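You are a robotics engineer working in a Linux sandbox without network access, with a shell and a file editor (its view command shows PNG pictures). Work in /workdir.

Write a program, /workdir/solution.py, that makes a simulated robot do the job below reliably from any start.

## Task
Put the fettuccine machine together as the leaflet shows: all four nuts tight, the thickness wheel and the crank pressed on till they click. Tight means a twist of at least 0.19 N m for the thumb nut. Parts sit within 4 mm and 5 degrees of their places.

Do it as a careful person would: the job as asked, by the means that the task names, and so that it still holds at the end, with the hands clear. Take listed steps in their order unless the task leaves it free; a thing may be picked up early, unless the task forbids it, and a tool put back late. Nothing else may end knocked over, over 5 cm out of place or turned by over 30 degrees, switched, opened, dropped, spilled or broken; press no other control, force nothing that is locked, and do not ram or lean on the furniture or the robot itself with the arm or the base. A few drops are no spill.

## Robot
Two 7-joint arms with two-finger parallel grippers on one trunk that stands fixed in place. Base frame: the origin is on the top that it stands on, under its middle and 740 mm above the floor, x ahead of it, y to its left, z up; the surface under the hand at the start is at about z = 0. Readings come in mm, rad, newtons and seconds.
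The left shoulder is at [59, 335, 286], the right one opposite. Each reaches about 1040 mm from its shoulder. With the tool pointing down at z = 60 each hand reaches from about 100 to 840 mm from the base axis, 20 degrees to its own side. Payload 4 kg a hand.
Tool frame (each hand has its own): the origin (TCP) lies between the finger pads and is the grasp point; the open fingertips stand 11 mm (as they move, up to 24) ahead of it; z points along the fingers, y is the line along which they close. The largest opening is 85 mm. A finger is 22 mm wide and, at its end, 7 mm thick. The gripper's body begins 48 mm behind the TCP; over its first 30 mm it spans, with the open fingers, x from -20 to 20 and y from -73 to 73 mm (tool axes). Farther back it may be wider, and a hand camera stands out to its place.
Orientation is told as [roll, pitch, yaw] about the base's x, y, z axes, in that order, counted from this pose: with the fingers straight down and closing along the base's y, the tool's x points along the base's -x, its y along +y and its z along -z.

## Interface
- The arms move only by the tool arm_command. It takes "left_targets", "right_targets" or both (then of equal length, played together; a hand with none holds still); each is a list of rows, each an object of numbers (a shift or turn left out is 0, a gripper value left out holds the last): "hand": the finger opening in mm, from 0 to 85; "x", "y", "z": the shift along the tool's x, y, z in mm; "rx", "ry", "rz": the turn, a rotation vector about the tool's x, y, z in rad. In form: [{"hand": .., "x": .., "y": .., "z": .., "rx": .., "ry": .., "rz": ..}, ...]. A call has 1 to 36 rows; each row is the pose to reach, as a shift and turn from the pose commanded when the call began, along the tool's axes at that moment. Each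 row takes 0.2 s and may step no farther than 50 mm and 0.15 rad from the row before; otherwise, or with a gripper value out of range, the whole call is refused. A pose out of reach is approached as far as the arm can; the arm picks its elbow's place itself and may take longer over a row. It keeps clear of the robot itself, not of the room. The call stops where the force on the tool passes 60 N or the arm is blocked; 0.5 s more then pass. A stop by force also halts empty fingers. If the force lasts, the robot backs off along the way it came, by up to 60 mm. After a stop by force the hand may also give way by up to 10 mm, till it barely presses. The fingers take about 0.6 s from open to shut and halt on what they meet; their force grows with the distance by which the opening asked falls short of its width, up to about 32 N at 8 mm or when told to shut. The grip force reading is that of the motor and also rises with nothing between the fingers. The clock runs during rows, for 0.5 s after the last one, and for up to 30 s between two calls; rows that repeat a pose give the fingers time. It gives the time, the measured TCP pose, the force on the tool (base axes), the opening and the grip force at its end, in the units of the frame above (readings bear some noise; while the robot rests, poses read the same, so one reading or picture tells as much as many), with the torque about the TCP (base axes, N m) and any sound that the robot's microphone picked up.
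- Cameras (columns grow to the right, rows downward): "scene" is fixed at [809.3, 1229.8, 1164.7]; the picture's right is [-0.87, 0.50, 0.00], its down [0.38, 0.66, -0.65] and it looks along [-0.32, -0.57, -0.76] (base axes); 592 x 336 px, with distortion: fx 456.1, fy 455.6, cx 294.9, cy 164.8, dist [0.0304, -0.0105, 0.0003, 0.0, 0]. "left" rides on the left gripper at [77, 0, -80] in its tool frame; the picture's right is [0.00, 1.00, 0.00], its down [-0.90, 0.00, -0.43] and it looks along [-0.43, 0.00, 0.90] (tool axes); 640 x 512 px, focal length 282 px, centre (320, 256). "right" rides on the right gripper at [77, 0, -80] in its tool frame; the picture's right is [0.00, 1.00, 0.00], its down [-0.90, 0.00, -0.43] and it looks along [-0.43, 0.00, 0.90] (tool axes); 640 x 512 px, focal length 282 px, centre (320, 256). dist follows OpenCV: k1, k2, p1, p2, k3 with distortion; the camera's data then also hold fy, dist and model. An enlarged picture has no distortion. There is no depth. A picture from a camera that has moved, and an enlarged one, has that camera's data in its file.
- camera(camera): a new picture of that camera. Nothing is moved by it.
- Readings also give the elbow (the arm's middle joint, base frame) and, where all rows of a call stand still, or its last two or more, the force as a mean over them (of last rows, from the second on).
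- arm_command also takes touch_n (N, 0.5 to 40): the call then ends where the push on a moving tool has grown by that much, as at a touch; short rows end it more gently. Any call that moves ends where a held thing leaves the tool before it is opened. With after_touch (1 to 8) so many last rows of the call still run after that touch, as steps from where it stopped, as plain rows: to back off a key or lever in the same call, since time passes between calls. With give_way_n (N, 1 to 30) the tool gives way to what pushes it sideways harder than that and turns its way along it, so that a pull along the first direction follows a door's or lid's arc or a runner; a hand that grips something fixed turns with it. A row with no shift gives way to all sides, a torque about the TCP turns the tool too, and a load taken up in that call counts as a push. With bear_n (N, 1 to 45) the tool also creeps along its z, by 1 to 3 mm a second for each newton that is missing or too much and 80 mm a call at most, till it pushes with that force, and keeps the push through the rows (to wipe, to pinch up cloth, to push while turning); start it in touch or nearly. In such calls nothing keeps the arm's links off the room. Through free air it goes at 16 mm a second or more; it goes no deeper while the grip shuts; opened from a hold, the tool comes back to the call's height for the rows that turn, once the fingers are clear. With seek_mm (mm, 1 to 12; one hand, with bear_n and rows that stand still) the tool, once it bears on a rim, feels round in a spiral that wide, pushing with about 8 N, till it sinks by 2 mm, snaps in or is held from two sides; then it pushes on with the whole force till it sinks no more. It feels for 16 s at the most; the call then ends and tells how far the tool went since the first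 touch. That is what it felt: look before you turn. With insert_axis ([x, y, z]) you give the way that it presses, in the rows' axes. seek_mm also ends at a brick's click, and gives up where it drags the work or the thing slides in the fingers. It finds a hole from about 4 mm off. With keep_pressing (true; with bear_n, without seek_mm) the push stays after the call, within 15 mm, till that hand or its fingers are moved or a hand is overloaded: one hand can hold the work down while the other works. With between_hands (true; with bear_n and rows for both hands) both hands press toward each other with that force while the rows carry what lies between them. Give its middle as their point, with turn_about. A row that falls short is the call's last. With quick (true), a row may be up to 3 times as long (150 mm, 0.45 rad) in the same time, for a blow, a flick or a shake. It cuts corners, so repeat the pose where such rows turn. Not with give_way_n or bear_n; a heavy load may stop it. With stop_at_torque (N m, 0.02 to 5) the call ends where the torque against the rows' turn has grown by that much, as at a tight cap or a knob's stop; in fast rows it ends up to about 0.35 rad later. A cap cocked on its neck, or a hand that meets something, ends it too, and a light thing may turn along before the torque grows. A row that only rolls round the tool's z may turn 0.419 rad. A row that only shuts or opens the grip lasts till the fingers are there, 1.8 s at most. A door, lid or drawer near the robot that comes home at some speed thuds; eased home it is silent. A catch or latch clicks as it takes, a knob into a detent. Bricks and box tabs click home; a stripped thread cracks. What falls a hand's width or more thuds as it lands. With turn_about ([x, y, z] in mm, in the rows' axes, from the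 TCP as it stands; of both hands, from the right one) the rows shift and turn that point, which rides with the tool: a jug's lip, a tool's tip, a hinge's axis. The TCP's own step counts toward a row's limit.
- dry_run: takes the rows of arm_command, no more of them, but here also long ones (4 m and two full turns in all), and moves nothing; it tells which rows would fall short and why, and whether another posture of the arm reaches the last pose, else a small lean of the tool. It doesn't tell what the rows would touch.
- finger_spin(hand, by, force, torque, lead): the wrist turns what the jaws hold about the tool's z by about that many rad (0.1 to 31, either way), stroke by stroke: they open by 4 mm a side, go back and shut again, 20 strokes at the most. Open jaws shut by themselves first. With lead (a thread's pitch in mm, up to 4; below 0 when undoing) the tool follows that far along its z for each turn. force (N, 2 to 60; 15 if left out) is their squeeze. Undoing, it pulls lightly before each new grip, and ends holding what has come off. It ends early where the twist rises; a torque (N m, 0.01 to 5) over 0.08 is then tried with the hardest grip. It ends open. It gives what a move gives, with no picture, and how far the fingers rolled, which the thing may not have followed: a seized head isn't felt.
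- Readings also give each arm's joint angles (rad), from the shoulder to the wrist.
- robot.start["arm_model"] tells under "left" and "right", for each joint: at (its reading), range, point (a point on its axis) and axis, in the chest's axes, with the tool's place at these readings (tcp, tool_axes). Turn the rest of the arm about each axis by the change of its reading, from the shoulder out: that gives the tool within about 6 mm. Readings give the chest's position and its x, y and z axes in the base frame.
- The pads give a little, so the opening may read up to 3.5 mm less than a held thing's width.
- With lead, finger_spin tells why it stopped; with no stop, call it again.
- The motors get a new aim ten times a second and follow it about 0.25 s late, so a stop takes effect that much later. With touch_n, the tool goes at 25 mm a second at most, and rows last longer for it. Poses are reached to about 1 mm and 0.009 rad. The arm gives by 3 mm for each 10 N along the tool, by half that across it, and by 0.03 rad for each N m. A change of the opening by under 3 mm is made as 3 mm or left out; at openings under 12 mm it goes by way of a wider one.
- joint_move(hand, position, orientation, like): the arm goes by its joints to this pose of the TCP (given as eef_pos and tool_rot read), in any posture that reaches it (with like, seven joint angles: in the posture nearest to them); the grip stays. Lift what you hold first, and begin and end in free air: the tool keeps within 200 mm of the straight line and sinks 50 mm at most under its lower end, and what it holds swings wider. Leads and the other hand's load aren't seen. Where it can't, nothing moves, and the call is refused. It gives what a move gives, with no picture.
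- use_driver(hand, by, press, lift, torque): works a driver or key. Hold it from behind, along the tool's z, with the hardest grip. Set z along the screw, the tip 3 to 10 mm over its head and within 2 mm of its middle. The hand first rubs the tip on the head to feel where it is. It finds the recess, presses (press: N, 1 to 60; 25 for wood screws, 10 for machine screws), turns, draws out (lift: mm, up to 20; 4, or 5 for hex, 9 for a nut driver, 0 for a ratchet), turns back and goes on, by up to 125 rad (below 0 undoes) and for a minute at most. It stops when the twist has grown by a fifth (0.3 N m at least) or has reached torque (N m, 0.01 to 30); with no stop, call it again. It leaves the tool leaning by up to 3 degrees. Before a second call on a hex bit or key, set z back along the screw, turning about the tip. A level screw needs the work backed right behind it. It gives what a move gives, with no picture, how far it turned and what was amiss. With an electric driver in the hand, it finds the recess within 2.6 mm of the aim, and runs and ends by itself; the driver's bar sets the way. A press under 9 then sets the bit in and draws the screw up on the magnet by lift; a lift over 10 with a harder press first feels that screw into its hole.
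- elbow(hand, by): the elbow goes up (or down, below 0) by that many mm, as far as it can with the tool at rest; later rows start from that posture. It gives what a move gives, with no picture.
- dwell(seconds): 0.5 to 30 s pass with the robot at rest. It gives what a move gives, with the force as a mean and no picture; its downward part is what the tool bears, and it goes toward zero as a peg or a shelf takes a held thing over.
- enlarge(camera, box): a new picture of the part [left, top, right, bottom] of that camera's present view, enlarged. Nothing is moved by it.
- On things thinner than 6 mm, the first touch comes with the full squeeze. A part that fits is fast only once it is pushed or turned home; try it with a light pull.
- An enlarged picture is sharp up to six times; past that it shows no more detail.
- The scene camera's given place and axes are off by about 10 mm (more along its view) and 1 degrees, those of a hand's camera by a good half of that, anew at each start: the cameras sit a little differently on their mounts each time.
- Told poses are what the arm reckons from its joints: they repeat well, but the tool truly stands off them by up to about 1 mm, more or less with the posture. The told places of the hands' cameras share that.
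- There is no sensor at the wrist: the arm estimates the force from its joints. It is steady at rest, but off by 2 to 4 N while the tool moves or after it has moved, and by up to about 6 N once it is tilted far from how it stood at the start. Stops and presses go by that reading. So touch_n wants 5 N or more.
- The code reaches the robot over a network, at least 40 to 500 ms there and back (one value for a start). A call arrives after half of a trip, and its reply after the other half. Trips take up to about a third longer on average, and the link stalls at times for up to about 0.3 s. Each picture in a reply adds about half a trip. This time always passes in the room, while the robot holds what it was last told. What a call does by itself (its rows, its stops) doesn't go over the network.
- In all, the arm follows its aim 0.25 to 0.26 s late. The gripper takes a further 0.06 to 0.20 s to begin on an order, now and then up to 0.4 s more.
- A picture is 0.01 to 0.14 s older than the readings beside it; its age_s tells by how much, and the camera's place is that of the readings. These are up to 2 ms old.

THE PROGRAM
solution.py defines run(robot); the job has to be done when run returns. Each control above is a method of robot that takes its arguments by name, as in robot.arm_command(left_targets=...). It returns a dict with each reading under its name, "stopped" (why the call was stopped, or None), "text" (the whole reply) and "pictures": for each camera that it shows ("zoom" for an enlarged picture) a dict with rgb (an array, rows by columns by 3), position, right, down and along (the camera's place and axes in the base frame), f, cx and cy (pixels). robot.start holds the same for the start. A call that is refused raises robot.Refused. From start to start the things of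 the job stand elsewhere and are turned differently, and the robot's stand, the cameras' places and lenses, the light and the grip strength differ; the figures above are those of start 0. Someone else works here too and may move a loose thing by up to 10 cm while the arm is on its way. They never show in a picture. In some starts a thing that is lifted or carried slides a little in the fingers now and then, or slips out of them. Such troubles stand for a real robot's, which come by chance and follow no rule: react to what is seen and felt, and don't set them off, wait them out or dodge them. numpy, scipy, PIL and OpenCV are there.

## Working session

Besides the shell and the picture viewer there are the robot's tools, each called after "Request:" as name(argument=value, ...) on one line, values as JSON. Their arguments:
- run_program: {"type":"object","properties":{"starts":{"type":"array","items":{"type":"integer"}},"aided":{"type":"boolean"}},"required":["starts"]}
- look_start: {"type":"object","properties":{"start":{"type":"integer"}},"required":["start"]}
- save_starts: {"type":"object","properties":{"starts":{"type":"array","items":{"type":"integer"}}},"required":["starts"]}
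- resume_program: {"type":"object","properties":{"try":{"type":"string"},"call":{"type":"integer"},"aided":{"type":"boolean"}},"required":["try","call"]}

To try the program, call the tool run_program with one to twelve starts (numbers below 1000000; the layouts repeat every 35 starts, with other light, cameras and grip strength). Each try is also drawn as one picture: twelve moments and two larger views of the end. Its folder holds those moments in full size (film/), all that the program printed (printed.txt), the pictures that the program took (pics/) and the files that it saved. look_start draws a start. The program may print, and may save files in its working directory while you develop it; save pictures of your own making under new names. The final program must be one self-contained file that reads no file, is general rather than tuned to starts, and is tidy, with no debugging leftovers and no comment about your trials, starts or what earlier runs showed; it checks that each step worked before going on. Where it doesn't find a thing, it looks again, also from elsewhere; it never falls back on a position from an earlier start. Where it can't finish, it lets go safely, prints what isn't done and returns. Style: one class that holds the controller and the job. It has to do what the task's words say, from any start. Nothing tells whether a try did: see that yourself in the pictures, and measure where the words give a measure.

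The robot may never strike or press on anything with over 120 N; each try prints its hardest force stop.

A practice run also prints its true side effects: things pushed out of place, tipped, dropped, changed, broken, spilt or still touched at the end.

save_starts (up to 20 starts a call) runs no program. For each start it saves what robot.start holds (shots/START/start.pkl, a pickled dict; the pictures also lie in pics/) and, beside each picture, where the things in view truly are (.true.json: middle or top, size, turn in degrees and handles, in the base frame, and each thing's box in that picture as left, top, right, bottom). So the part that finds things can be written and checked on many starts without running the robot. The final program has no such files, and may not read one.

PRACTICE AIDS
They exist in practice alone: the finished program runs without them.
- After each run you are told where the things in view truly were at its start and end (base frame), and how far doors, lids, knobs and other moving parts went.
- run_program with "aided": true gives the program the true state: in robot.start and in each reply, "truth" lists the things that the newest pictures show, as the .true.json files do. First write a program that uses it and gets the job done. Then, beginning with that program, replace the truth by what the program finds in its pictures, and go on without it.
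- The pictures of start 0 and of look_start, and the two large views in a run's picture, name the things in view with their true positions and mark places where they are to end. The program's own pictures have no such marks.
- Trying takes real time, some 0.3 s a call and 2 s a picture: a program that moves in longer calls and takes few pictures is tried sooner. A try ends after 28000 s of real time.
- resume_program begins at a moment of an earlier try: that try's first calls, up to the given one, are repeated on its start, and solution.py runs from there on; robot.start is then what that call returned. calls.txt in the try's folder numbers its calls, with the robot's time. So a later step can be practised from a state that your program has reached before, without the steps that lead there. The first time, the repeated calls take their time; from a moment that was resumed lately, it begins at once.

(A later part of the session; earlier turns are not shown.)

```bash
cd /workdir && cat src/d_*.py
```

```text
# ---------------------------------------------------------------- fitting models to pictures

# image: smoothed RGB; camera and tool: their poses in the base frame; cover: solids of the fingers there.
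View = namedtuple("View", "image f centre camera tool cover")
Match = namedtuple("Match", "points normals found weight")
EDGE_STEP = 5.0         # grey levels a pixel that count as half an edge
AXLE_SHOWS = 0.3        # from this value of axle_shows on, a roller is the long one
CELL, BINS = 2.0, 8     # mm a cell of a plan of the table; edge directions told apart


def project(view, points):
    """Pixels of points given in the camera's axes."""
    return view.centre + view.f * points[:, :2] / np.maximum(points[:, 2:], 1.0)


def sample(image, pixels):
    pixels = pixels.astype(np.float32)
    return cv2.remap(image, pixels[..., 0], pixels[..., 1], cv2.INTER_LINEAR, borderMode=cv2.BORDER_REPLICATE)


def in_picture(view, pixels, margin=3):
    return ((pixels > margin) & (pixels < np.array(view.image.shape[1::-1]) - 1 - margin)).all(-1)


def visible_edges(view, shape, pose, others=NO_SOLIDS):
    """Edge points of the shape that the view shows, with their pixels and their normals in the picture."""
    to_camera = inverse(view.camera) @ pose
    eye = inverse(to_camera)[:3, 3]
    points, tangents = outline(shape, eye)
    pixels = project(view, carry(to_camera, points))
    along = project(view, carry(to_camera, points + 0.1 * tangents)) - pixels
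    depth = carry(to_camera, points)[:, 2]
    keep = np.flatnonzero(in_picture(view, pixels) & (depth > 15)
                          & (np.linalg.norm(along, axis=1) * depth > 0.03 * view.f))
    keep = keep[~hidden(shape.solids, eye, points[keep])]
    keep = keep[~hidden(np.concatenate([view.cover, others]), view.camera[:3, 3], carry(pose, points[keep]))]
    return points[keep], pixels[keep], unit(along[keep])[:, ::-1] * [1, -1]


def match_edges(view, shape, pose, reach, others=NO_SOLIDS):
    """For each visible edge point, the clearest nearby step in the picture across that edge."""
    points, pixels, normals = visible_edges(view, shape, pose, others)
    if not len(points):
        return Match(points, normals, pixels, np.zeros(0))
    steps = np.arange(-np.ceil(2 * reach + 1), np.ceil(2 * reach + 1) + 0.1, 0.5)
    across = pixels[:, None] + steps[:, None] * normals[:, None]
    sideways = normals[:, None, ::-1] * [1, -1]
    profile = sum(sample(view.image, across + k * sideways) for k in (-1.5, 0, 1.5)) / 3
    slope = np.sqrt(((profile[:, 2:] - profile[:, :-2]) ** 2).mean(2))
    before, here, after = slope[:, :-2], slope[:, 1:-1], slope[:, 2:]
    offset = steps[2:-2] + 0.25 * (before - after) / np.minimum(before - 2 * here + after, -1e-6)
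    strength = here ** 2 / (here ** 2 + EDGE_STEP ** 2) * ((here >= before) & (here > after))
    best = (strength * np.sqrt(here) * np.exp(-0.5 * (steps[2:-2] / reach) ** 2)).argmax(1)
    rows = np.arange(len(points))
    weight = strength[rows, best]
    return Match(points, normals, pixels + normals * np.where(weight > 0, offset[rows, best], 0)[:, None], weight)


def misses(view, match, to_camera):
    return ((project(view, carry(to_camera, match.points)) - match.found) * match.normals).sum(1)


def fit(views, shape, place, slack, reaches=(6, 4, 2.5, 1.5, 1.2), others=NO_SOLIDS):
    """The numbers p for which the shape's edges lie best on the pictures.

    place(p, k) gives the poses of the camera and of the shape for view k; slack is how far from zero
    each number is expected to be.
    """
    slack = np.asarray(slack, float)
    p = np.zeros(len(slack))

    def residual(q):
        poses = [place(q, k) for k in range(len(views))]
        return np.concatenate([misses(v, m, inverse(c) @ s) for v, m, (c, s) in zip(views, matches, poses)])

    for reach in reaches:
        matches = []
        for k, view in enumerate(views):
            camera, pose = place(p, k)
            matches.append(match_edges(view._replace(camera=camera), shape, pose, reach, others))
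        strength = np.concatenate([m.weight for m in matches])
        for _ in range(4):
            r = residual(p)
            jacobian = np.stack([(residual(p + d) - r) * 100 for d in np.diag(slack / 100)], 1)
            weighted = jacobian.T * (0.2 * strength / (1 + (r / (0.5 * reach)) ** 2) ** 2)
            p = p - slack * np.linalg.solve(weighted @ jacobian + np.eye(len(p)), weighted @ r + p / slack)
    return p


def edge_score(view, shape, pose, others=NO_SOLIDS):
    """The share of the visible edge points that lie on an edge of the picture, and their number."""
    match = match_edges(view, shape, pose, 1.2, others)
    hits = match.weight * np.exp(-0.5 * (misses(view, match, inverse(view.camera) @ pose) / 0.9) ** 2)
    return hits.sum() / max(len(hits), 1), len(hits)


def has_colour(rgb, colour):
    """From 0 to 1, how well each pixel lies within one of the colour's ranges of brightness, warmth and redness."""
    red, green, blue = np.moveaxis(np.log(rgb + 6), -1, 0)
    tones = np.stack([(red + green + blue) / 3, red - blue, 0.6 * red - green + 0.4 * blue], -1)
    out = np.zeros(rgb.shape[:-1], np.float32)
    for low, high in colour:
        margin = (np.minimum(tones - np.float32(low), np.float32(high) - tones) / np.float32([0.4, 0.16, 0.08])).min(-1)
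        out = np.maximum(out, np.clip(margin + 0.5, 0, 1))
    return out


def settle(view, part, pose, rise=1.0, reach=5.0, others=NO_SOLIDS, slide=5.0):
    """Refine the pose of a part that rests on something: it may shift, and turn about the upright."""
    def place(p, _=0):
        return view.camera, shift(*p[:3]) @ pose @ turn(pose[2, :3], p[3])
    return place(fit([view], part.shape, place, [slide, slide, rise, slide / 130], np.geomspace(reach, 1.2, 5), others))[1]


def colour_score(view, part, pose, others=NO_SOLIDS):
    """The share of the part's visible body that has the part's colour."""
    spots = carry(pose, part.core)
    pixels = project(view, carry(inverse(view.camera), spots))
    pixels = pixels[in_picture(view, pixels) & ~hidden(np.concatenate([view.cover, others]), view.camera[:3, 3], spots)]
    return has_colour(sample(view.image, pixels[None]), part.colour).mean() if len(pixels) and part.colour else 1.0


def likeness(view, part, pose, others=NO_SOLIDS, expected=20):
    """From 0 to 1, how much the picture looks as if the part lay there, with so many edge points in sight."""
    score, count = edge_score(view, part.shape, pose, others)
    return score * min(count / max(expected, 20), 1) * (0.5 + 0.5 * colour_score(view, part, pose, others))


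def axle_shows(view, pose):
    """From 0 to 1, how much the stretch beyond a short roller's end looks like its axle and unlike what lies beside."""
    across = unit(np.cross(X, carry(inverse(pose), view.camera[:3, 3])))
    profiles = []
    for begin, aside in ((103, 0), (82, 0), (103, -11), (103, 11)):
        spots = carry(pose, [x * X + (y + aside) * across for x in range(begin, begin + 10) for y in np.arange(-3.5, 4)])
        pixels = project(view, carry(inverse(view.camera), spots))
        if not in_picture(view, pixels).all() or hidden(view.cover, view.camera[:3, 3], spots).any():
            return AXLE_SHOWS
        profiles.append(sample(view.image, pixels.reshape(10, 8, 2)).mean(0))
    from_axle, *from_beside = (np.linalg.norm(profiles[0] - profile) for profile in profiles[1:])
    return min(from_beside) / (min(from_beside) + from_axle + 1)


def recognition(view, part, pose, others):
    """The likeness and the pose of a part that was fitted here, perhaps some ribs or teeth off or end for end."""
    eye = carry(inverse(pose), view.camera[:3, 3])
    expected = (~hidden(part.shape.solids, eye, outline(part.shape, eye)[0])).sum() / 2
    slips = [pose @ shift(x=PITCH * k) for k in (range(-3, 4) if part in (COMB, SHORT, LONG) else (0,))]
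    score, pose = max(((likeness(view, part, slip, others, expected), slip) for slip in slips), key=first)
    if part in (SHORT, LONG):
        shows, pose = max(((axle_shows(view, end), end) for end in (pose, pose @ turn(Z, np.pi))), key=first)
        score *= np.clip(0.5 + (shows - AXLE_SHOWS) * (5 if part is LONG else -5), 0, 1)
    if part in (NUT, WHEEL) and abs(pose[2, 2]) > 0.6:
        upright = pose[2, 2] > 0
        face = part._replace(core=ring((0, 0, 18 * upright), 2).points, colour=GLEAMING if part is NUT else RED)
        score *= 1 - 0.4 * abs(colour_score(view, face, pose) - upright)
    return score, pose


def levelled(part, pose):
    """The pose with the lean taken out by which it differs from the nearest way in which the part rests."""
    if part.symmetry[0] == ROUND:
        up = unit(pose[2, :3] * [0, 1, 1])
    else:
        up = max((rest[2, :3] for rest in part.rests), key=lambda up: up @ pose[2, :3])
    middle = part.shape.points.mean(0)
    return pose @ shift(*middle) @ turn(np.cross(up, pose[2, :3])) @ shift(*-middle)


def align(views, part, pose, others=NO_SOLIDS, reach=3.0):
    """Refine the pose of a loose part; it counts as leaning only where that fits clearly better."""
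    middle = part.shape.points.mean(0)
    free = np.array([part.symmetry[0] != ROUND, 1, part.symmetry[1] != ROUND])

    def refined(start, lean):
        def place(p, k=0):
            spin = free * (start[:3, :3].T @ p[3:])
            return views[k].camera, shift(*p[:3]) @ start @ shift(*middle) @ turn(spin) @ shift(*-middle)

        return place(fit(views, part.shape, place, [4, 4, 4, lean, lean, 0.06], np.geomspace(reach, 1.2, 5), others))[1]

    level, leaning = refined(levelled(part, pose), 1e-6), refined(pose, 0.1)
    counts = [edge_score(view, part.shape, level, others)[1] for view in views]
    scores = [np.mean([likeness(view, part, p, others, count) for view, count in zip(views, counts)]) for p in (level, leaning)]
    return leaning if scores[1] > 1.3 * scores[0] else level


def edge_maps(plan):
    """For each direction, how clearly each cell of a plan of the table shows such an edge."""
    dx, dy = cv2.Sobel(plan, -1, 1, 0, scale=0.125), cv2.Sobel(plan, -1, 0, 1, scale=0.125)
    xx, yy, xy = ((a * b).mean(2) for a, b in ((dx, dx), (dy, dy), (dx, dy)))
    energy = xx + yy + 1e-6
    strength = energy / (energy + EDGE_STEP ** 2 + cv2.blur(energy, (9, 9)))
    maps = []
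    for angle in np.arange(BINS) * np.pi / BINS:
        c, s = float(np.cos(angle)), float(np.sin(angle))
        clear = cv2.dilate(strength * ((c * c * xx + 2 * c * s * xy + s * s * yy) / energy) ** 6, np.ones((3, 3)))
        maps.append(clear - 0.7 * cv2.blur(clear, (21, 21)))
    return maps


def some(rows, count):
    return rows[np.random.default_rng(0).permutation(len(rows))[:count]]


def stencil(part, rest, eye):
    """How a part at rest looks from the eye: rows of x, y, z, edge direction (nan for its colour) and weight."""
    lying = moved(part.shape, rest)
    points, tangents = outline(lying, eye)
    along = tangents[:, :2] - (points - eye)[:, :2] * tangents[:, 2:] / (points - eye)[:, 2:]
    seen = ~hidden(lying.solids, eye, points) & (np.linalg.norm(along, axis=1) > 0.35)
    edges = some(np.c_[points, np.arctan2(along[:, 1], along[:, 0]) + np.pi / 2][seen], 150)
    groups = [(edges, 1.0)]
    if part.colour:
        across = np.c_[np.cos(edges[:, 3]), np.sin(edges[:, 3]), 0 * edges[:, 3]]
        halo = np.concatenate([edges[:, :3] + gap * across for gap in (-9, -5, 5, 9)])
        for x, y in ((-2, -2), (-2, 2), (2, -2), (2, 2)):
            halo = halo[~hidden(lying.solids, eye, 2 * (halo + [x, y, 0]) - eye)]
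        groups += [(np.c_[spots, np.full(len(spots), np.nan)], weight)
                   for spots, weight in ((some(carry(rest, part.core), 70), 0.5), (some(halo, 70), -0.4))]
    rows = []
    for spots, weight in groups:
        far = np.linalg.norm(spots[:, :2] - edges[:, :2].mean(0), axis=1)
        share = 1 + (far / far.mean()) ** 3
        rows.append(np.c_[spots, weight * share / share.sum()])
    return np.concatenate(rows)


def search(view, part, rest, middle, radius, count):
    """The best poses of a part near `middle`, each its pose at rest shifted and turned on the table."""
    body = carry(rest, part.shape.points)
    extent, level = np.linalg.norm(body[:, :2], axis=1).max() + 12, np.percentile(body[:, 2], 70)
    pad, span = int(extent / CELL) + 2, 2 * int(radius / CELL) + 1
    size = span + 2 * pad
    corner = np.asarray(middle[:2]) - CELL * (size // 2)
    x, y = np.meshgrid(*2 * [(np.arange(2 * size) - 0.5) * CELL / 2])
    table = np.c_[x.ravel(), y.ravel(), np.zeros(x.size)] + [*corner, level]
    pixels = project(view, carry(inverse(view.camera), table)).reshape(*x.shape, 2)
    plan = sample(view.image, pixels)
    maps = [cv2.resize(m * in_picture(view, pixels), (size, size), interpolation=cv2.INTER_AREA)
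            for m in edge_maps(plan) + [has_colour(plan, part.colour)]]
    nadir = (view.camera[:2, 3] - corner) / CELL

    @cache
    def layer(storey, kind):
        scale = 1 - 4 * storey / (view.camera[2, 3] - level)
        return cv2.warpAffine(maps[kind], np.c_[scale * np.eye(2), (1 - scale) * nadir], (size, size))

    @cache
    def spots_at(sector):
        return stencil(part, rest, carry(inverse(flat(*middle[:2], 0, sector / 3)), view.camera[:3, 3]))

    period = 2 * np.pi / symmetry_at(part, rest)
    best, best_yaw = np.full((span, span), -np.inf, np.float32), np.zeros((span, span))
    for yaw in np.linspace(0, period, max(1, int(period * extent / (1.4 * CELL))), endpoint=False):
        spots = spots_at(round(3 * yaw))
        cells = np.round(carry(turn(Z, yaw), spots[:, :3])[:, :2] / CELL).astype(int) + pad
        kinds = np.nan_to_num(np.round((spots[:, 3] + yaw) * BINS / np.pi) % BINS, nan=BINS).astype(int)
        storeys = np.round((spots[:, 2] - level) / 4).astype(int)
        total = np.zeros((span, span), np.float32)
        for (u, v), storey, kind, weight in zip(cells, storeys, kinds, spots[:, 4]):
            total = cv2.scaleAdd(layer(storey, kind)[v:v + span, u:u + span], weight, total)
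        best_yaw[total > best] = yaw
        best = np.maximum(best, total)
    rows, columns = np.nonzero(best == cv2.dilate(best, np.ones((9, 9))))
    order = np.argsort(-best[rows, columns])[:count]
    return [(best[v, u], flat(*(corner + CELL * (np.array([u, v]) + pad)), 0, best_yaw[v, u]) @ rest)
            for v, u in zip(rows[order], columns[order])]
```

```bash
cd /workdir && cat src/g_*.py; sed -n 1,260p src/h_job.py
```

```text
# ---------------------------------------------------------------- the controller and the job

LIKELY = 0.36       # the least likeness at which a part counts as seen


def in_field(point):
    """Whether a place lies in the free part of the table, in front of the leaflet and the robot."""
    return point[0] > 135 and -260 < point[1] < 980


class Assembler:
    """The left hand does the work; the right one only backs the machine. A mishap is a RuntimeError."""

    def __init__(self, robot):
        self.robot = robot
        self.mishaps = (RuntimeError, ValueError, robot.Refused)
        self.now = dict(robot.start)
        self.arms = robot.start["arm_model"]
        self.chest = shift(*self.now["chest position"])
        self.mount = np.eye(4)      # how the hand camera truly sits, against how it is told to sit
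        self.frame = None           # the frame's pose
        self.built = []             # the parts set in so far, with their poses in the frame's axes
        self.places = {}            # for each kind of part, about where it lies
        self.crank = NOTHING        # the crank as it lies on the tray: its hub looks like a nut on its side
        self.fallen = []            # the kinds of part of which one has got away from the hand
        self.lost = None            # where the hand was at the last mishap with the part at hand
        self.doubts = []            # where that part seemed to lie but did not
        self.part = None            # the part in hand ...
        self.taken = None           # ... its pose in the tool's axes as it was taken ...
        self.held = None            # ... and as it was last seen
        self.origin = None          # where it lay
        self.clicked = False        # whether it has been heard to click
        self.snug = False           # whether it has been felt to tighten
        self.looks = 0              # how many pictures have been searched for it

    # ------------------------------------------------------------ moving

    def call(self, control, **arguments):
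        """Run one control; gives why it stopped early, if it did."""
        self.now.update(getattr(self.robot, control)(**arguments))
        self.clicked |= any(sound in self.now["text"] for sound in ("snap", "click"))
        if self.part and ("left the tool" in self.now["text"] or self.opening() < 0.35 * self.part.width):
            self.fallen.append(self.part)
            self.part = None
            raise RuntimeError("it slipped out of the fingers")
        return self.now["stopped"]

    def tool(self, hand="left"):
        pose = shift(*self.now[hand + "_eef_pos"])
        pose[:3, :3] = Rotation.from_euler("xyz", self.now[hand + "_tool_rot"]).as_matrix()
        return pose @ DOWN

    def opening(self, hand="left"):
        return self.now[hand + "_gripper_width"]

    def posture(self, pose, hand="left"):
        return arm_posture(self.arms[hand], inverse(self.chest) @ pose)

    def ease(self, *poses):
        """How far the left arm's joints stay from their limits over these poses."""
        return min(self.posture(pose)[1] for pose in poses)

    def play(self, poses, hand="left", opening=None, **options):
        """Lead the tool through the poses, a row each. It may stop early only as the options ask."""
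        for begin in range(0, len(poses), 36):
            back = inverse(self.tool(hand))
            rows = [dict(zip(("x", "y", "z", "rx", "ry", "rz"), step_of(back @ pose).tolist()))
                    for pose in poses[begin:begin + 36]]
            if opening is not None:
                rows[0]["hand"] = float(opening)
            stopped = self.call("arm_command", **{hand + "_targets": rows}, **options)
            if stopped and not options:
                raise RuntimeError(stopped)
            if stopped:
                return

    def move(self, goal, hand="left", stride=25.0, **options):
        """Go straight to the goal, starting and ending gently."""
        start = self.tool(hand)
        step = step_of(inverse(start) @ goal)
        count = int(1.3 * max(np.linalg.norm(step[:3]) / stride, np.linalg.norm(step[3:]) / 0.11)) + 1
        t = np.arange(1, count + 1) / count
        self.play([start @ shift(*k * step[:3]) @ turn(step[3:], k) for k in t - np.sin(2 * np.pi * t) / 22], hand, **options)

    def feel(self, goal, hand="left", touch=6.0):
        """Go to the goal unless something is in the way; gives the distance that is left."""
        left = np.inf
        for harder in (0, 3, 3, 3):
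            self.move(goal, hand, touch_n=touch + harder)
            before, left = left, apart(self.tool(hand), goal)[0]
            if not self.now["stopped"] or left > before - 1:
                break
        return left

    def lift(self, by, hand="left", stride=25.0):
        self.move(shift(z=by) @ self.tool(hand), hand, stride)

    def above(self, pose):
        """The tool's pose, raised if need be till the hand and what it carries pass over the machine."""
        return shift(z=max((300 if self.part is CHUTE else 250) - pose[2, 3], 0)) @ pose

    def rise(self, hand="left"):
        if apart(self.above(self.tool(hand)), self.tool(hand))[0] > 5:
            self.move(self.above(self.tool(hand)), hand)

    def grip(self, opening, hand="left"):
        self.play([self.tool(hand)], hand, min(opening, 85))
        return self.opening(hand)

    def swing(self, goal, hand="left"):
        """Go to the goal by the joints, into the posture with the elbow up."""
        joints, spare = self.posture(goal, hand)
        if spare < 0:
            raise RuntimeError(f"the {hand} arm cannot reach {goal[:3, 3].round()}")
        angles = Rotation.from_matrix((goal @ DOWN)[:3, :3]).as_euler("xyz")
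        if self.call("joint_move", hand=hand, position=goal[:3, 3].tolist(), orientation=angles.tolist(), like=joints.tolist()):
            raise RuntimeError(self.now["stopped"])

    def go_above(self, goal, hand="left"):
        """Rise and swing over the goal; where the robot itself is in the way, by a point farther out."""
        above = self.above(goal)
        self.rise(hand)
        try:
            self.swing(above, hand)
        except self.robot.Refused:
            self.swing(shift(420 - above[0, 3], 0, 40) @ above, hand)
            self.swing(above, hand)

    def park_right(self):
        self.go_above(flat(330, -320, 380, -90 * DEG) @ DOWN, "right")

    def travel(self, goal, hand="left"):
        """Go to the goal by way of a height that clears everything."""
        self.go_above(goal, hand)
        if goal[2, 3] < self.above(goal)[2, 3]:
            self.move(goal, hand)

    # ------------------------------------------------------------ seeing

    def snap(self, target, zoom=1.0):
        """A picture from the left hand, enlarged round the target."""
        self.call("dwell", seconds=0.5)
        tool, half = self.tool(), np.array([320, 256]) / zoom
        spot = carry(inverse(tool @ LENS @ self.mount), target)
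        middle = np.clip([320, 256] + 282 * spot[:2] / spot[2], half, [640, 512] - half)
        self.call("enlarge", camera="left", box=np.r_[middle - half, middle + half].tolist())
        picture = self.now["pictures"]["zoom"]
        camera = shift(*picture["position"])
        camera[:3, :3] = Rotation.from_matrix(np.transpose([picture[k] for k in ("right", "down", "along")])).as_matrix()
        return View(cv2.GaussianBlur(picture["rgb"].astype(np.float32), (0, 0), 0.8), picture["f"],
                    np.array([picture["cx"], picture["cy"]]) - 0.5, camera @ self.mount, tool,
                    moved(finger_shape(self.opening()), tool).solids)

    def look(self, target, distance, zoom, heading=np.pi, slant=0.0):
        """Look down at the target from that distance, the view leaning toward the heading."""
        for farther, share in ((0, 1), (40, 1), (80, 1), (0, 0), (60, 0), (120, 0)):
            eye = flat(*target, heading) @ turn(Y, -slant * share)
            goal = eye @ shift(z=distance + farther) @ turn(Y, 11 * DEG) @ DOWN @ shift(*-LENS[:3, 3])
            if self.ease(goal, self.above(goal)) > 0.05:
                with suppress(self.robot.Refused):
                    self.travel(goal)
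                    return self.snap(target, zoom)
        self.travel(shift(max(target[0], 400), target[1], 330) @ flat(0, 0, 0, heading) @ DOWN)
        return self.snap(target, zoom)

    def machine(self, but=None):
        """The shape of the frame with the parts in it."""
        return join(NOTHING, *(moved(part.shape, self.frame @ pose) for part, pose in [(FRAME, np.eye(4))] + self.built
                               if part is not but))

    def near_machine(self, point):
        return np.linalg.norm((point - self.frame[:3, 3])[:2]) < 190

    def spot(self, view, part, middle):
        """The likeliest pose of a loose part near a point on the table or on the machine, after its likeness."""
        machine, found = self.machine(), [(0, shift(*middle))]
        decoys = join(self.crank, moved(box((-138, 96), (-92, 92), (0, 60)), self.frame)).solids
        heights = (90, 115, 135) if middle[2] > 60 else (0, 11) if self.near_machine(middle) else (0,)

        def possible(pose):
            body = moved(part.shape, pose)
            borne = body.points[:, 2].min() < 30 or clash(moved(body, shift(z=-9)), machine, 0)
            doubted = sum(np.linalg.norm(pose[:3, 3] - place) < 15 for place in self.doubts) > 1
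            mistaken = part in (NUT, WHEEL) and pose[2, 2] < 0.6 and inside(decoys, body.points.mean(0)[None], 8)[0]
            return borne and in_field(pose[:3, 3]) and not (doubted or mistaken or clash(body, machine, 3))

        rests = part.rests + part.falls * (part in self.fallen)
        for rest in (shift(z=height) @ rest for height in heights for rest in rests):
            for _, pose in search(view, part, rest, middle, 130, 4):
                pose = align([view], part, settle(view, part, pose, 3, others=machine.solids), machine.solids)
                score, pose = recognition(view, part, pose, machine.solids)
                found.append((score * possible(pose), pose))
            if max(found, key=first)[0] > 1.4 * part.sure:
                break
        return max(found, key=first)

    def survey(self):
        """Note about where the parts lie, to either side of the frame."""
        for middle, parts in (((310, 0, 20), (SMOOTH, CHUTE)), ((330, 670, 20), (DISH, BAR, NUT, WHEEL, CRANK))):
            view = self.look(middle, 420, 1.3)
            for part in parts:
                self.places[part.name] = search(view, part, part.rests[0], middle, 230, 1)[0][1][:3, 3]
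        self.crank = moved(CRANK.shape, self.spot(view, CRANK, self.places[CRANK.name])[1])
        self.places[SHORT.name] = self.places[LONG.name] = self.places[SMOOTH.name]
        self.places[COMB.name] = self.places[CHUTE.name] + [30, 0, 0]

    def find(self, part):
        """A picture that shows the part, and its pose. The search begins where it was lost or last seen."""
        spots = [self.places[part.name]]
        on_machine = carry(self.frame, (-10, 0, 120))
        if self.lost is not None:
            spots = [on_machine] * int(self.near_machine(self.lost)) + [self.lost * [1, 1, 0]] + spots
        table = [np.array([x, y, 0]) for x in (220, 420) for y in range(-100, 901, 200)]
        spots += sorted(table + [on_machine], key=lambda spot: np.linalg.norm(spot - spots[0]))
        self.grip(max(self.opening(), 60))
        for heading, enough in ((180, part.sure), (250, 0.85 * part.sure)):
            for middle in filter(in_field, spots):
                for _ in range(3):
                    self.looks += 1
                    if self.looks > 32:
                        raise LookupError(f"the {part.name} is not to be seen where it can be taken")
                    view = self.look(middle + [0, 0, 15], 300, 1.5, heading * DEG, (25 if part is COMB else 10) * DEG)
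                    score, pose = self.spot(view, part, middle)
                    distance = np.linalg.norm((pose[:3, 3] - middle)[:2])
                    if score > enough and distance < 100:
                        return view, pose
                    if score < 0.8 * enough or distance < 40:
                        break
                    middle = np.r_[pose[:2, 3], middle[2]]
            self.fallen.append(part)
        raise LookupError(f"the {part.name} is not to be seen")

    # ------------------------------------------------------------ the frame

    def find_frame(self):
        middle = (330, 310, 100) if self.frame is None else carry(self.frame, (-20, 0, 100))
        whole = FRAME._replace(shape=join(FRAME.shape, *(moved(part.shape, pose) for part, pose in self.built)))
        for heading, distance in ((180, 380), (240, 400), (120, 440)):
            view = self.look(middle, distance, 1.3, heading * DEG)
            fits = [settle(view, whole, pose, 5, 14) for _, pose in search(view, whole, np.eye(4), middle, 170, 3)]
            score, pose = max(((edge_score(view, whole.shape, pose)[0], pose) for pose in fits), key=first)
            if score > 0.4:
                self.frame = flat(*pose[:2, 3], 0, yaw_of(pose))
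                return view
        raise RuntimeError("the frame is not to be seen")

    def calibrate(self):
        """Learn from several views of the frame how the camera sits on the hand."""
        def place(p, k):
            return views[k].camera @ nudge(p[4:]), shift(*p[:3]) @ self.frame @ turn(Z, p[3])

        def tried(offset):
            start = np.r_[offset, 0, views[0].camera[:3, :3].T @ offset, 0, 0, 0]
            p = start + fit(views, FRAME.shape, lambda p, k: place(start + p, k),
                            [8, 8, 0.3, 0.05, 6, 6, 8, 0.012, 0.012, 0.012], (14, 10, 7, 5, 3, 2, 1.5, 1.2))
            return min(edge_score(view._replace(camera=place(p, k)[0]), FRAME.shape, place(p, k)[1])[0]
                       for k, view in enumerate(views)), p

        for _ in range(3):
            views = [self.find_frame()]
            for distance, zoom, heading, slant in ((300, 1.4, 80, 12), (230, 1.1, 180, -8), (300, 1.4, 280, 12)):
                views.append(self.look(carry(self.frame, (-20, 0, 100)), distance, zoom, heading * DEG, slant * DEG))
            score, p = max(map(tried, product((0, -7, 7), (0, -7, 7), (0,))), key=first)
            if score > 0.4:
                self.frame, self.mount = place(p * [1, 1, 0, 1, 1, 1, 1, 1, 1, 1], 0)[1], nudge(p[4:])
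                return
        raise RuntimeError("the views of the frame do not agree")

    def face_frame(self):
        """Slide the frame to the middle between the trays and turn its crank side to the left, a little at a time."""
        goal = np.array([340, (self.places[BAR.name][1] + self.places[CHUTE.name][1]) / 2 + 35, 0])
        for _ in range(16):
            middle = carry(self.frame, (-20, 0, 0))
            slide, spin = goal - middle, wrap(90 * DEG - yaw_of(self.frame))
            if np.linalg.norm(slide) < 20 and abs(spin) < 8 * DEG:
                return
            try:
                self.drag_frame(middle, slide, np.clip(spin, -0.9, 0.9) if np.linalg.norm(slide) < 45 else 0.0)
            except self.mishaps as mishap:
                print(f"frame: {mishap}")
            self.grip(85)
            self.rise()
            self.find_frame()
        raise RuntimeError("the frame does not follow the hand")

    def drag_frame(self, middle, slide, spin):
        """Hold the frame by its gearbox, slide it, then turn it about its middle."""
        lag = np.sign(spin) * min(6 * DEG, abs(spin))       # the fingers give by so much before the frame turns
        slides = [shift(*slide * t) for t in np.linspace(0, 1, int(np.linalg.norm(slide) / 6) + 2)]
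        turns = [shift(*middle + slide) @ turn(Z, spin * t) @ shift(*-middle)
                 for t in np.linspace(0, 1, int(abs(spin) / 0.06) + 2)]
        gearbox, plans = self.frame @ shift(-121, 0, CHEEK_TOP - 12), []
        for lean in (0, 12, 24, 34):
            for flip in (0, np.pi):
                grasp = turn(Y, lean * DEG) @ turn(Z, flip) @ DOWN @ shift(z=-5)
                path = [m @ gearbox @ grasp for m in slides]
                path += [m @ gearbox @ turn(Z, lag * min(k / 3, 1)) @ grasp for k, m in enumerate(turns)]
                plans.append((min(self.ease(*path[::6], path[-1]), 0.2) - lean / 1000, path))
        path = max(plans, key=first)[1]
        self.grip(82)
        self.travel(shift(z=60) @ path[0])
        if self.feel(path[0], touch=8) > 4 or abs(self.grip(0) - 59) > 5:
            raise RuntimeError("the fingers do not get at the gearbox")
        self.play(path)

    def follow_frame(self, view):
        """Refresh the frame's pose from a close picture; gives whether it is still about where it was."""
        others = self.machine(but=FRAME).solids
        if self.part:
            others = np.concatenate([others, moved(self.part.shape, view.tool @ self.held).solids])
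        fits = [settle(view, FRAME, self.frame, 0.7, reach, others, reach / 4) for reach in (6, 20)]
        (score, count), pose = max(((edge_score(view, FRAME.shape, pose, others), pose) for pose in fits), key=first)
        if score > 0.35 and count > 150:
            self.frame = settle(view, FRAME_TOP, pose, 0.7, 4, others, 1.5)
        return score > 0.3 or count <= 150

    # ------------------------------------------------------------ handling a part

    def fits(self, tool, opening):
        """Whether the hand gets to this pose from above without meeting the table or the machine."""
        hand, machine = join(finger_shape(opening), WRIST), self.machine()
        return (tool[2, 2] < -0.5 and carry(tool, hand.points)[:, 2].min() > 0
                and not any(clash(moved(hand, tool @ shift(z=-z)), machine) for z in (0, 20, 40, 60)))

    def holds(self, part, pose, seat):
        """The ways to take the part, as (turn that leaves it looking the same, grasp), best first."""
        twins = [turn(Z, a) for a in np.linspace(0, 2 * np.pi, min(part.symmetry[1], 8), endpoint=False)]
        ways = []
        for leans in ((0,), (-12, 12), (-24, 24)):
            for (k, upright), lean in product(enumerate(part.grasps), leans):
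                grasp = leaning(upright, lean * DEG, part.width)
                goal = self.frame @ self.entry(part, seat, grasp) @ grasp
                if lean and not self.fits(shift(z=20) @ goal, part.width):
                    continue
                there = min(self.ease(goal), 0.3)
                for twin in twins:
                    ease = min(self.ease(pose @ twin @ grasp), there)
                    if ease > 0.02 and self.fits(pose @ twin @ grasp, max(part.width + 8, 14)):
                        ways.append((ease - 0.03 * (k // 2) - abs(lean) / 400, twin, grasp))
            if any(way[0] > 0.08 for way in ways):
                break
        return [way[1:] for way in sorted(ways, key=first, reverse=True)]

    def entry(self, part, seat, grasp):
        """The pose in which a part goes into its seat: the crank's arm stands so that the hand has room."""
        turns = [seat @ turn(X, a * DEG) for a in (90, -90, 120, -120) if part is CRANK]
        return next((pose for pose in turns if self.fits(self.frame @ pose @ grasp, 4)), seat)

    def overturn(self, part, pose):
        """Give a part that lies on its side or its head a quarter turn toward standing; a bar topples the last of it."""
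        middle = carry(pose, (part.shape.points.min(0) + part.shape.points.max(0)) / 2)
        width, tip, headings = part.width, (-3.5, 0, 0.5), range(0, 360, 45) if pose[2, 2] < -0.6 else (0,)
        grips = [(turn(Z, 0), 55, -35), (turn(Z, np.pi), 35, -55)]
        if part is BAR:
            width, tip, headings = 13.8, (0, 0, 3.5), (0, 180)
            grips = [(ACROSS, 0, -52), (inverse(ACROSS), 0, -52)]
        ways = []
        for heading, (roll, before, after) in product(headings, grips):
            base = flat(*middle, np.arctan2(pose[1, 2], pose[0, 2]) + heading * DEG)
            grasp = shift(*tip) @ turn(Y, before * DEG) @ roll @ DOWN @ shift(z=-tip_depth(width))
            way = base @ grasp, base @ turn(Y, (after - before) * DEG) @ grasp
            ways.append((self.ease(shift(z=200) @ way[0], *way) * all(self.fits(shift(z=8) @ tool, width + 8) for tool in way), *way))
        ease, take, leave = max(ways, key=first)
        self.grip(width + 10)
        if ease > 0:
            self.travel(take @ shift(z=-50))
        if ease <= 0 or self.feel(take) > 5:
            self.doubts.append(pose[:3, 3])
            raise RuntimeError("the fingers do not get at it")
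        self.grip(0)
        self.lift(30)
        self.move(shift(z=30) @ leave)
        self.feel(shift(z=-5) @ leave)
        self.grip(width + 10)
        self.move(self.tool() @ shift(z=-50))

    def pick(self, part, seat):
        view, pose = self.find(part)
        if part in (BAR, NUT, WHEEL) and pose[2, 2] < 0.6:
            self.overturn(part, pose)
            raise RuntimeError("it did not lie the right way up")
        others = self.machine().solids
        for twin, grasp in self.holds(part, pose, seat)[:4]:
            self.grip(max(part.width + 8, 14))
            try:
                self.travel(pose @ twin @ grasp @ shift(z=-60))
            except self.mishaps:
                continue
            close = self.snap(pose[:3, 3], 1.25)
            pose = align([view, close], part, pose, others, 7)
            if likeness(close, part, pose, others) < LIKELY:
                self.doubts.append(pose[:3, 3])
                raise RuntimeError("it is no longer where it was")
            self.move(pose @ twin @ grasp @ shift(z=-50))
            if self.feel(pose @ twin @ grasp) < 3:
                break
            self.move(self.tool() @ shift(z=-40))
        else:
            self.doubts.append(pose[:3, 3])
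            raise RuntimeError("the fingers do not get at it")
        if abs(self.grip(0) - part.width) > min(2.0, 0.4 * part.width) or not self.grips_true(part, inverse(grasp)):
            self.grip(max(part.width, self.opening()) + 10)
            raise RuntimeError("the fingers did not close on it as meant")
        self.part, self.taken, self.held, self.origin = part, inverse(grasp), inverse(grasp), pose @ twin
        if not self.near_machine(pose[:3, 3]):
            self.places[part.name] = pose[:3, 3] * [1, 1, 0]
        if part is CHUTE and pose[2, 2] > 0.98:
            self.draw_out(pose @ shift(z=12))
        else:
            self.lift(40, stride=12)

    def draw_out(self, tab):
        """Right the chute between its pegs and lift it: leaning back as it stands, its tab would wedge and take the tray along."""
        hand = self.tool()
        self.play([shift(z=z) @ tab @ turn(X, (2.8 + z / 10) * DEG) @ inverse(tab) @ hand for z in (0, 0, 0, *range(2, 45, 3))])
        self.move(shift(z=75) @ hand)

    def grips_true(self, part, taken):
        """Whether a long part lies in the shut fingers as planned: it may have been moved along them meanwhile."""
        if part.symmetry[1] == ROUND:
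            return True
        view = self.snap((self.tool() @ taken)[:3, 3], 1.1)
        count = edge_score(view, part.shape, view.tool @ taken)[1]
```

```bash
cd /workdir && sed -n 260,600p src/h_job.py
```

```text
        def tried(x):
            def place(p, _=0):
                return view.camera, view.tool @ shift(x) @ nudge(p) @ taken
            p = fit([view], part.shape, place, [2.5, 0.5, 1, 0.01, 0.015, 0.01], (4, 2.5, 1.5))
            return likeness(view, part, place(p)[1], expected=count) - 0.06 * (abs(x + p[0]) > 6), x + p[0]

        return abs(max(map(tried, range(-66, 67, 6)), key=first)[1]) <= 6

    def put_down(self):
        """Set the part in hand back where it lay.

        The chute would not stand there. It goes where the dish was, along a curve that lays it face up even if it dangles.
        """
        poses, curve = [self.origin], [(0, 90), (0, 0)]
        if self.part is CHUTE:
            poses = [flat(*self.places[DISH.name], k * 90 * DEG) @ shift(y=-50) @ CHUTE.rests[1] for k in range(4)]
            curve = [(120, 90), (70, 62), (35, 42), (10, 18), (0, 0)]
        paths = [[shift(*up * Z - ahead * unit(pose[:3, 1] * [1, 1, 0])) @ pose @ inverse(self.held) for ahead, up in curve]
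                 for pose in poses]
        path = max(paths, key=lambda path: self.ease(path[0], path[-1]) + in_field(path[0][:3, 3]))
        self.travel(path[0])
        for goal in path[1:]:
            self.feel(goal)
        self.places[self.part.name], self.lost = (path[-1] @ self.held)[:3, 3] * [1, 1, 0], None
        self.let_go()
        self.move(self.tool() @ shift(z=-50))

    def follow_part(self, view):
        """Refresh the pose of the part in the fingers: it may have slid along the pads, swung about them, or sagged."""
        part, down, drops = self.part, -view.tool[2, :3], (0, 3, 6, 9, 12)
        swings, sags, slack = np.arange(-3, 4) * 0.08, (0,), [0.5, 0.5, 1.5, 0.02, 0.025, 0.01]
        if part is DISH or part.symmetry[1] == ROUND:
            swings, slack[4] = (0,), 1e-4
        if part is CHUTE:
            swings, sags, slack[0] = (-0.06, -0.03, 0, 0.03, 0.06), np.sign(self.taken[1, 3]) * np.arange(5) * 0.03, 2.0
        count = edge_score(view, part.shape, view.tool @ self.taken)[1]

        def slid(p):
            return shift(*p[2] * down + [p[0], p[1], 18]) @ turn(p[3:]) @ shift(z=-18) @ self.taken

        def tried(drop, sag, swing):
            start = np.array([0, 0, drop, sag, swing, 0])
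            p = start + fit([view], part.shape, lambda p, _: (view.camera, view.tool @ slid(p + start)), slack, (4, 2.5, 1.5, 1.2))
            oddness = min(np.hypot(p[2], p[4] / DEG), 8)
            return likeness(view, part, view.tool @ slid(p), expected=count) - 0.016 * oddness, p

        score, p = max((tried(*start) for start in product(drops, sags, swings)), key=first)
        if score < 0.3 and len(swings) > 1 and part is not CHUTE:
            starts = product(drops[::2], sags, np.arange(-16, 17) * 0.05)
            score, p = max((score, p), *(tried(*start) for start in starts), key=first)
        self.held = slid(p)
        return score

    def hand_for(self, pose):
        """Where the tool is when the part in hand has this pose in the frame's axes."""
        return self.frame @ pose @ inverse(self.held)

    def aim(self, pose):
        """Bring the part in hand to a pose in the frame's axes, corrected by pictures of both."""
        self.go_above(self.hand_for(pose))
        for _ in range(2):
            view = self.snap((self.tool() @ self.held)[:3, 3], 1.1)
            askew = self.follow_part(view) < LIKELY and self.part is CHUTE
            if askew or apart(self.taken, self.held)[1] > 18 * DEG:
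                self.put_down()
                raise RuntimeError("it has turned in the fingers")
            if not self.follow_frame(view):
                raise RuntimeError("the frame has moved")
            if self.feel(self.hand_for(pose)) > 3:
                raise RuntimeError("something is in its way")

    def lower(self, seat, hover, stop=0.0, within=3.0, touch=6.0):
        """Lower the part in hand from `hover` to `stop` above its seat."""
        self.aim(shift(z=hover) @ seat)
        goal = self.hand_for(shift(z=stop) @ seat)
        left = self.feel(goal, touch=touch)
        if self.part in (NUT, WHEEL) and left > within - 1:
            self.play([self.tool()] * 3, bear_n=8, seek_mm=4)
            left = self.tool()[2, 3] - goal[2, 3]
        for aside in (2.5, -2.5):
            if self.part is COMB and left > within:     # one of its ribs may have landed on a cheek
                goal = self.hand_for(shift(aside, 0, stop) @ seat)
                self.move(shift(z=left) @ goal)
                left = self.feel(goal, touch=touch)
        if left > within:
            raise RuntimeError("it does not go in")
        self.let_go()
        self.move(self.tool() @ shift(z=-65))

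    def let_go(self, by=3.5):
        self.part = None
        self.grip(max(self.opening() + 2 * by, 13))

    def inspect(self, part, seat):
        """How a part sits in the machine: its likeness and its step from the seat."""
        self.grip(max(self.opening(), 60))
        middle = carry(self.frame @ seat, part.shape.points.mean(0))
        heading, slant = (270, 35) if part is CRANK else (180, 22)
        view = self.look(middle, 260, 1.5, heading * DEG, slant * DEG)
        self.built.append((part, seat))
        self.follow_frame(view)
        self.built.pop()
        others = self.machine().solids

        def tried(start):
            p = fit([view], part.shape, lambda p, _: (view.camera, self.frame @ seat @ start @ nudge(p)),
                    [1.5, 1.5, 0.5 if part is DISH else 2, 0.03, 0.03, 0.02], (5, 3, 2, 1.5), others)
            return likeness(view, part, self.frame @ seat @ start @ nudge(p), others), step_of(start @ nudge(p))

        starts = [shift(z=z) for z in (0, 3, 6, 10)]
        if part is DISH:
            starts = [shift(x, y) for x in (0, -3, 3) for y in (0, -3, 3)]
        if part is CRANK:
            starts = [turn(X, a * DEG) for a in range(-124, 125, 4)]
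        return max(map(tried, starts), key=lambda c: c[0] - 0.015 * np.linalg.norm(c[1][:3]))

    def press(self, direction):
        """Push on in small steps till the part clicks, then ease off."""
        for _ in range(24):
            if self.clicked or -direction @ self.now["left_ft_force"] > 42:
                break
            self.move(shift(*1.5 * direction) @ self.tool())
        for _ in range(12):
            if -direction @ self.now["left_ft_force"] < 5:
                break
            self.move(shift(*-3 * direction) @ self.tool())

    # ------------------------------------------------------------ setting the parts in

    def set_dish(self, seat):
        """Down in front of the chute's guides, then back over the rim."""
        self.aim(shift(0, -25, 150) @ seat)
        for pose in (shift(0, -25, 30), shift(0, 0, 22)):
            if self.feel(self.hand_for(pose @ seat)) > 3:
                raise RuntimeError("something is in its way")
        if self.feel(self.hand_for(shift(z=-1) @ seat)) > 14:
            raise RuntimeError("it does not go in")
        self.let_go()
        self.lift(140)

    def set_roller(self, seat):
        """The fingers do not fit beside a neighbour, so such a roller is let go in the mouth of its slots."""
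        self.lower(seat, 42, 19 if seat[1, 3] < max(ROLLER_Y) else 2)

    def set_comb(self, seat):
        self.lower(seat, 37, 4)

    def set_bar(self, seat):
        self.lower(seat, 33)

    def set_nut(self, seat):
        self.lower(seat, 18, 5.5, 2.5)

    def set_wheel(self, seat):
        self.lower(seat, 17, 1, 4, 11)

    def set_chute(self, seat):
        self.lower(seat, 52, 1, 8)

    def set_crank(self, seat):
        """Push the socket home over the axle, while the right hand stands against the gearbox."""
        entry, out = self.entry(CRANK, seat, inverse(self.taken)), self.frame[:3, 0]
        self.aim(shift(x=24) @ entry)
        if self.feel(self.hand_for(shift(x=4) @ entry), touch=8) < 6:
            backing = self.frame @ shift(-138, -15, 100) @ turn(Y, -20 * DEG) @ turn(Z, np.pi) @ DOWN @ shift(-11, 0, -24)
            self.grip(0, "right")
            self.travel(shift(*-12 * out) @ backing, "right")
            self.feel(shift(*3 * out) @ backing, "right")
            self.press(-out)
            if self.clicked:
                self.let_go()
                self.move(self.hand_for(shift(x=1) @ entry))
            else:
                self.move(shift(*10 * out) @ self.tool())
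            self.move(shift(*-20 * out) @ self.tool("right"), "right")
            self.park_right()
        if not self.clicked:
            self.move(shift(*25 * out) @ self.tool())
            raise RuntimeError("it does not go on")
        self.move(self.tool() @ shift(z=-60))

    # ------------------------------------------------------------ making them fast

    def tighten_nut(self, seat, step):
        """Run the nut down its stud. Once it is felt and seen to be down, turn it as hard as the fingers can."""
        down = self.snug and step[2] < 1
        grasp = max((self.frame @ shift(z=0 if self.snug else 5) @ seat @ grasp for grasp in NUT.grasps), key=self.ease)
        self.grip(NUT.width + 10)
        self.travel(shift(z=20) @ grasp)
        if self.feel(grasp) > 3:
            raise RuntimeError("the fingers do not get at it")
        if down:
            self.call("finger_spin", hand="left", by=6.3, force=60, torque=0.8)
        else:
            self.snug = any(self.call("finger_spin", hand="left", by=15, force=15, torque=0.3, lead=1.0) for _ in range(4))
        self.lift(60)
        return down

    def press_wheel(self, seat, step):
        top = self.frame @ seat @ shift(z=20 + step[2])
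        top = max((top @ turn(Z, a) @ DOWN @ shift(z=-tip_depth(0)) for a in (0, np.pi)), key=self.ease)
        self.grip(0)
        self.travel(shift(z=10) @ top)
        self.feel(top)
        self.press(-Z)
        self.lift(60)
        return self.clicked

    def hang_crank(self, seat, step):
        """Lead the handle round till the arm hangs straight down."""
        if abs(step[3]) < 2.5 * DEG:
            return True
        grasp = turn(Y, 20 * DEG) @ turn(Z, np.pi) @ DOWN @ shift(z=-16)
        path = [self.frame @ shift(*carry(seat @ turn(X, angle), (58, 0, -70))) @ grasp
                for angle in np.linspace(step[3], 0, int(abs(step[3]) / 0.08) + 2)]
        self.grip(45)
        self.travel(shift(z=40) @ path[0])
        if self.feel(path[0]) < 3:
            self.grip(18)
            self.play(path)
        self.grip(45)
        self.rise()
        return False

    # ------------------------------------------------------------ the job

    def recover(self, part, mishap):
        """Get the hands clear after a mishap; a part that met the machine may have pushed it."""
        print(f"{part.name}: {mishap}")
        self.lost = self.tool()[:3, 3]
        with suppress(*self.mishaps):
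            self.rise()
            self.park_right()
            if self.near_machine(self.lost):
                self.find_frame()

    def install(self, part, seat, set_in, fasten=None):
        """Fetch a part, set it in and make it fast, going back as far as needed after a mishap."""
        placed, failures, self.clicked, self.snug = False, 0, False, False
        self.lost, self.doubts, self.looks = None, [], 0
        for _ in range(12):
            try:
                if self.part and failures >= 3:
                    self.put_down()
                if not placed:
                    if not self.part:
                        failures = 0
                        self.pick(part, seat)
                    set_in(seat)
                score, step = self.inspect(part, seat)
                placed = self.clicked or score > LIKELY and abs(step[2]) < (8 if part is NUT else 3)
                if not placed:
                    self.lost = carry(self.frame, seat[:3, 3])
                    self.fallen.append(part)
                    print(f"{part.name}: it does not sit in its place")
                elif not fasten or fasten(seat, step):
                    self.built.append((part, seat @ nudge(step * [1, 1, 0, 0, 0, 1])))
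                    return
            except self.mishaps as mishap:
                failures += 1
                self.recover(part, mishap)
        raise RuntimeError(f"the {part.name} could not be fitted")

    def clear_rack(self):
        """A chute that neither stands nor lies flat leans over the comb and is laid aside first."""
        self.lost, self.doubts, self.looks = None, [], 0
        for _ in range(5):
            try:
                if not self.part:
                    if not 10 * DEG < np.arccos(self.find(CHUTE)[1][2, 2]) < 48 * DEG:
                        return
                    self.pick(CHUTE, CHUTE_SEAT)
                return self.put_down()
            except self.mishaps as mishap:
                self.recover(CHUTE, mishap)
        raise RuntimeError("the feed chute could not be taken off the comb")

    def steps(self):
        """The leaflet: each part, its seat in the frame's axes, and how it is set in and made fast."""
        yield DISH, shift(z=PLATE_TOP), self.set_dish
        for part, y in zip((SMOOTH, SMOOTH, SHORT, LONG), ROLLER_Y):
            yield part, shift(0, y, AXLE_Z), self.set_roller
        yield COMB, shift(0, COMB_Y, SLOT_FLOOR), self.set_comb
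        for x in (-CHEEK_X, CHEEK_X):
            yield BAR, shift(x, 0, CHEEK_TOP), self.set_bar
        for x, y in ((-1, -1), (1, 1), (-1, 1), (1, -1)):
            yield NUT, shift(x * CHEEK_X, y * STUD_Y, BAR_TOP), self.set_nut, self.tighten_nut
        yield WHEEL, shift(PIN_X, 0, CHEEK_TOP + 1), self.set_wheel, self.press_wheel
        yield CHUTE, CHUTE_SEAT, self.set_chute
        yield CRANK, shift(AXLE_END - 16, ROLLER_Y[-1], AXLE_Z), self.set_crank, self.hang_crank

    def assemble(self):
        self.park_right()
        self.calibrate()
        self.survey()
        self.face_frame()
        for step in self.steps():
            self.install(*step)
            if step[0] is DISH:
                self.clear_rack()

    def work(self):
        """Do the job and get the hands clear. Where it cannot be finished, let go safely and tell what is missing."""
        try:
            self.assemble()
        except (LookupError, *self.mishaps) as mishap:
            print(f"Stopped: {mishap}.")
            with suppress(*self.mishaps):
                if self.part:
                    self.put_down()
            with suppress(*self.mishaps):
                self.let_go()
        for hand in ("left", "right"):
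            with suppress(*self.mishaps):
                self.rise(hand)
        missing = [step[0].name for step in self.steps()][len(self.built):]
        print("Not fitted: " + ", ".join(missing) if missing else "The machine is put together.")


def run(robot):
    Assembler(robot).work()
```

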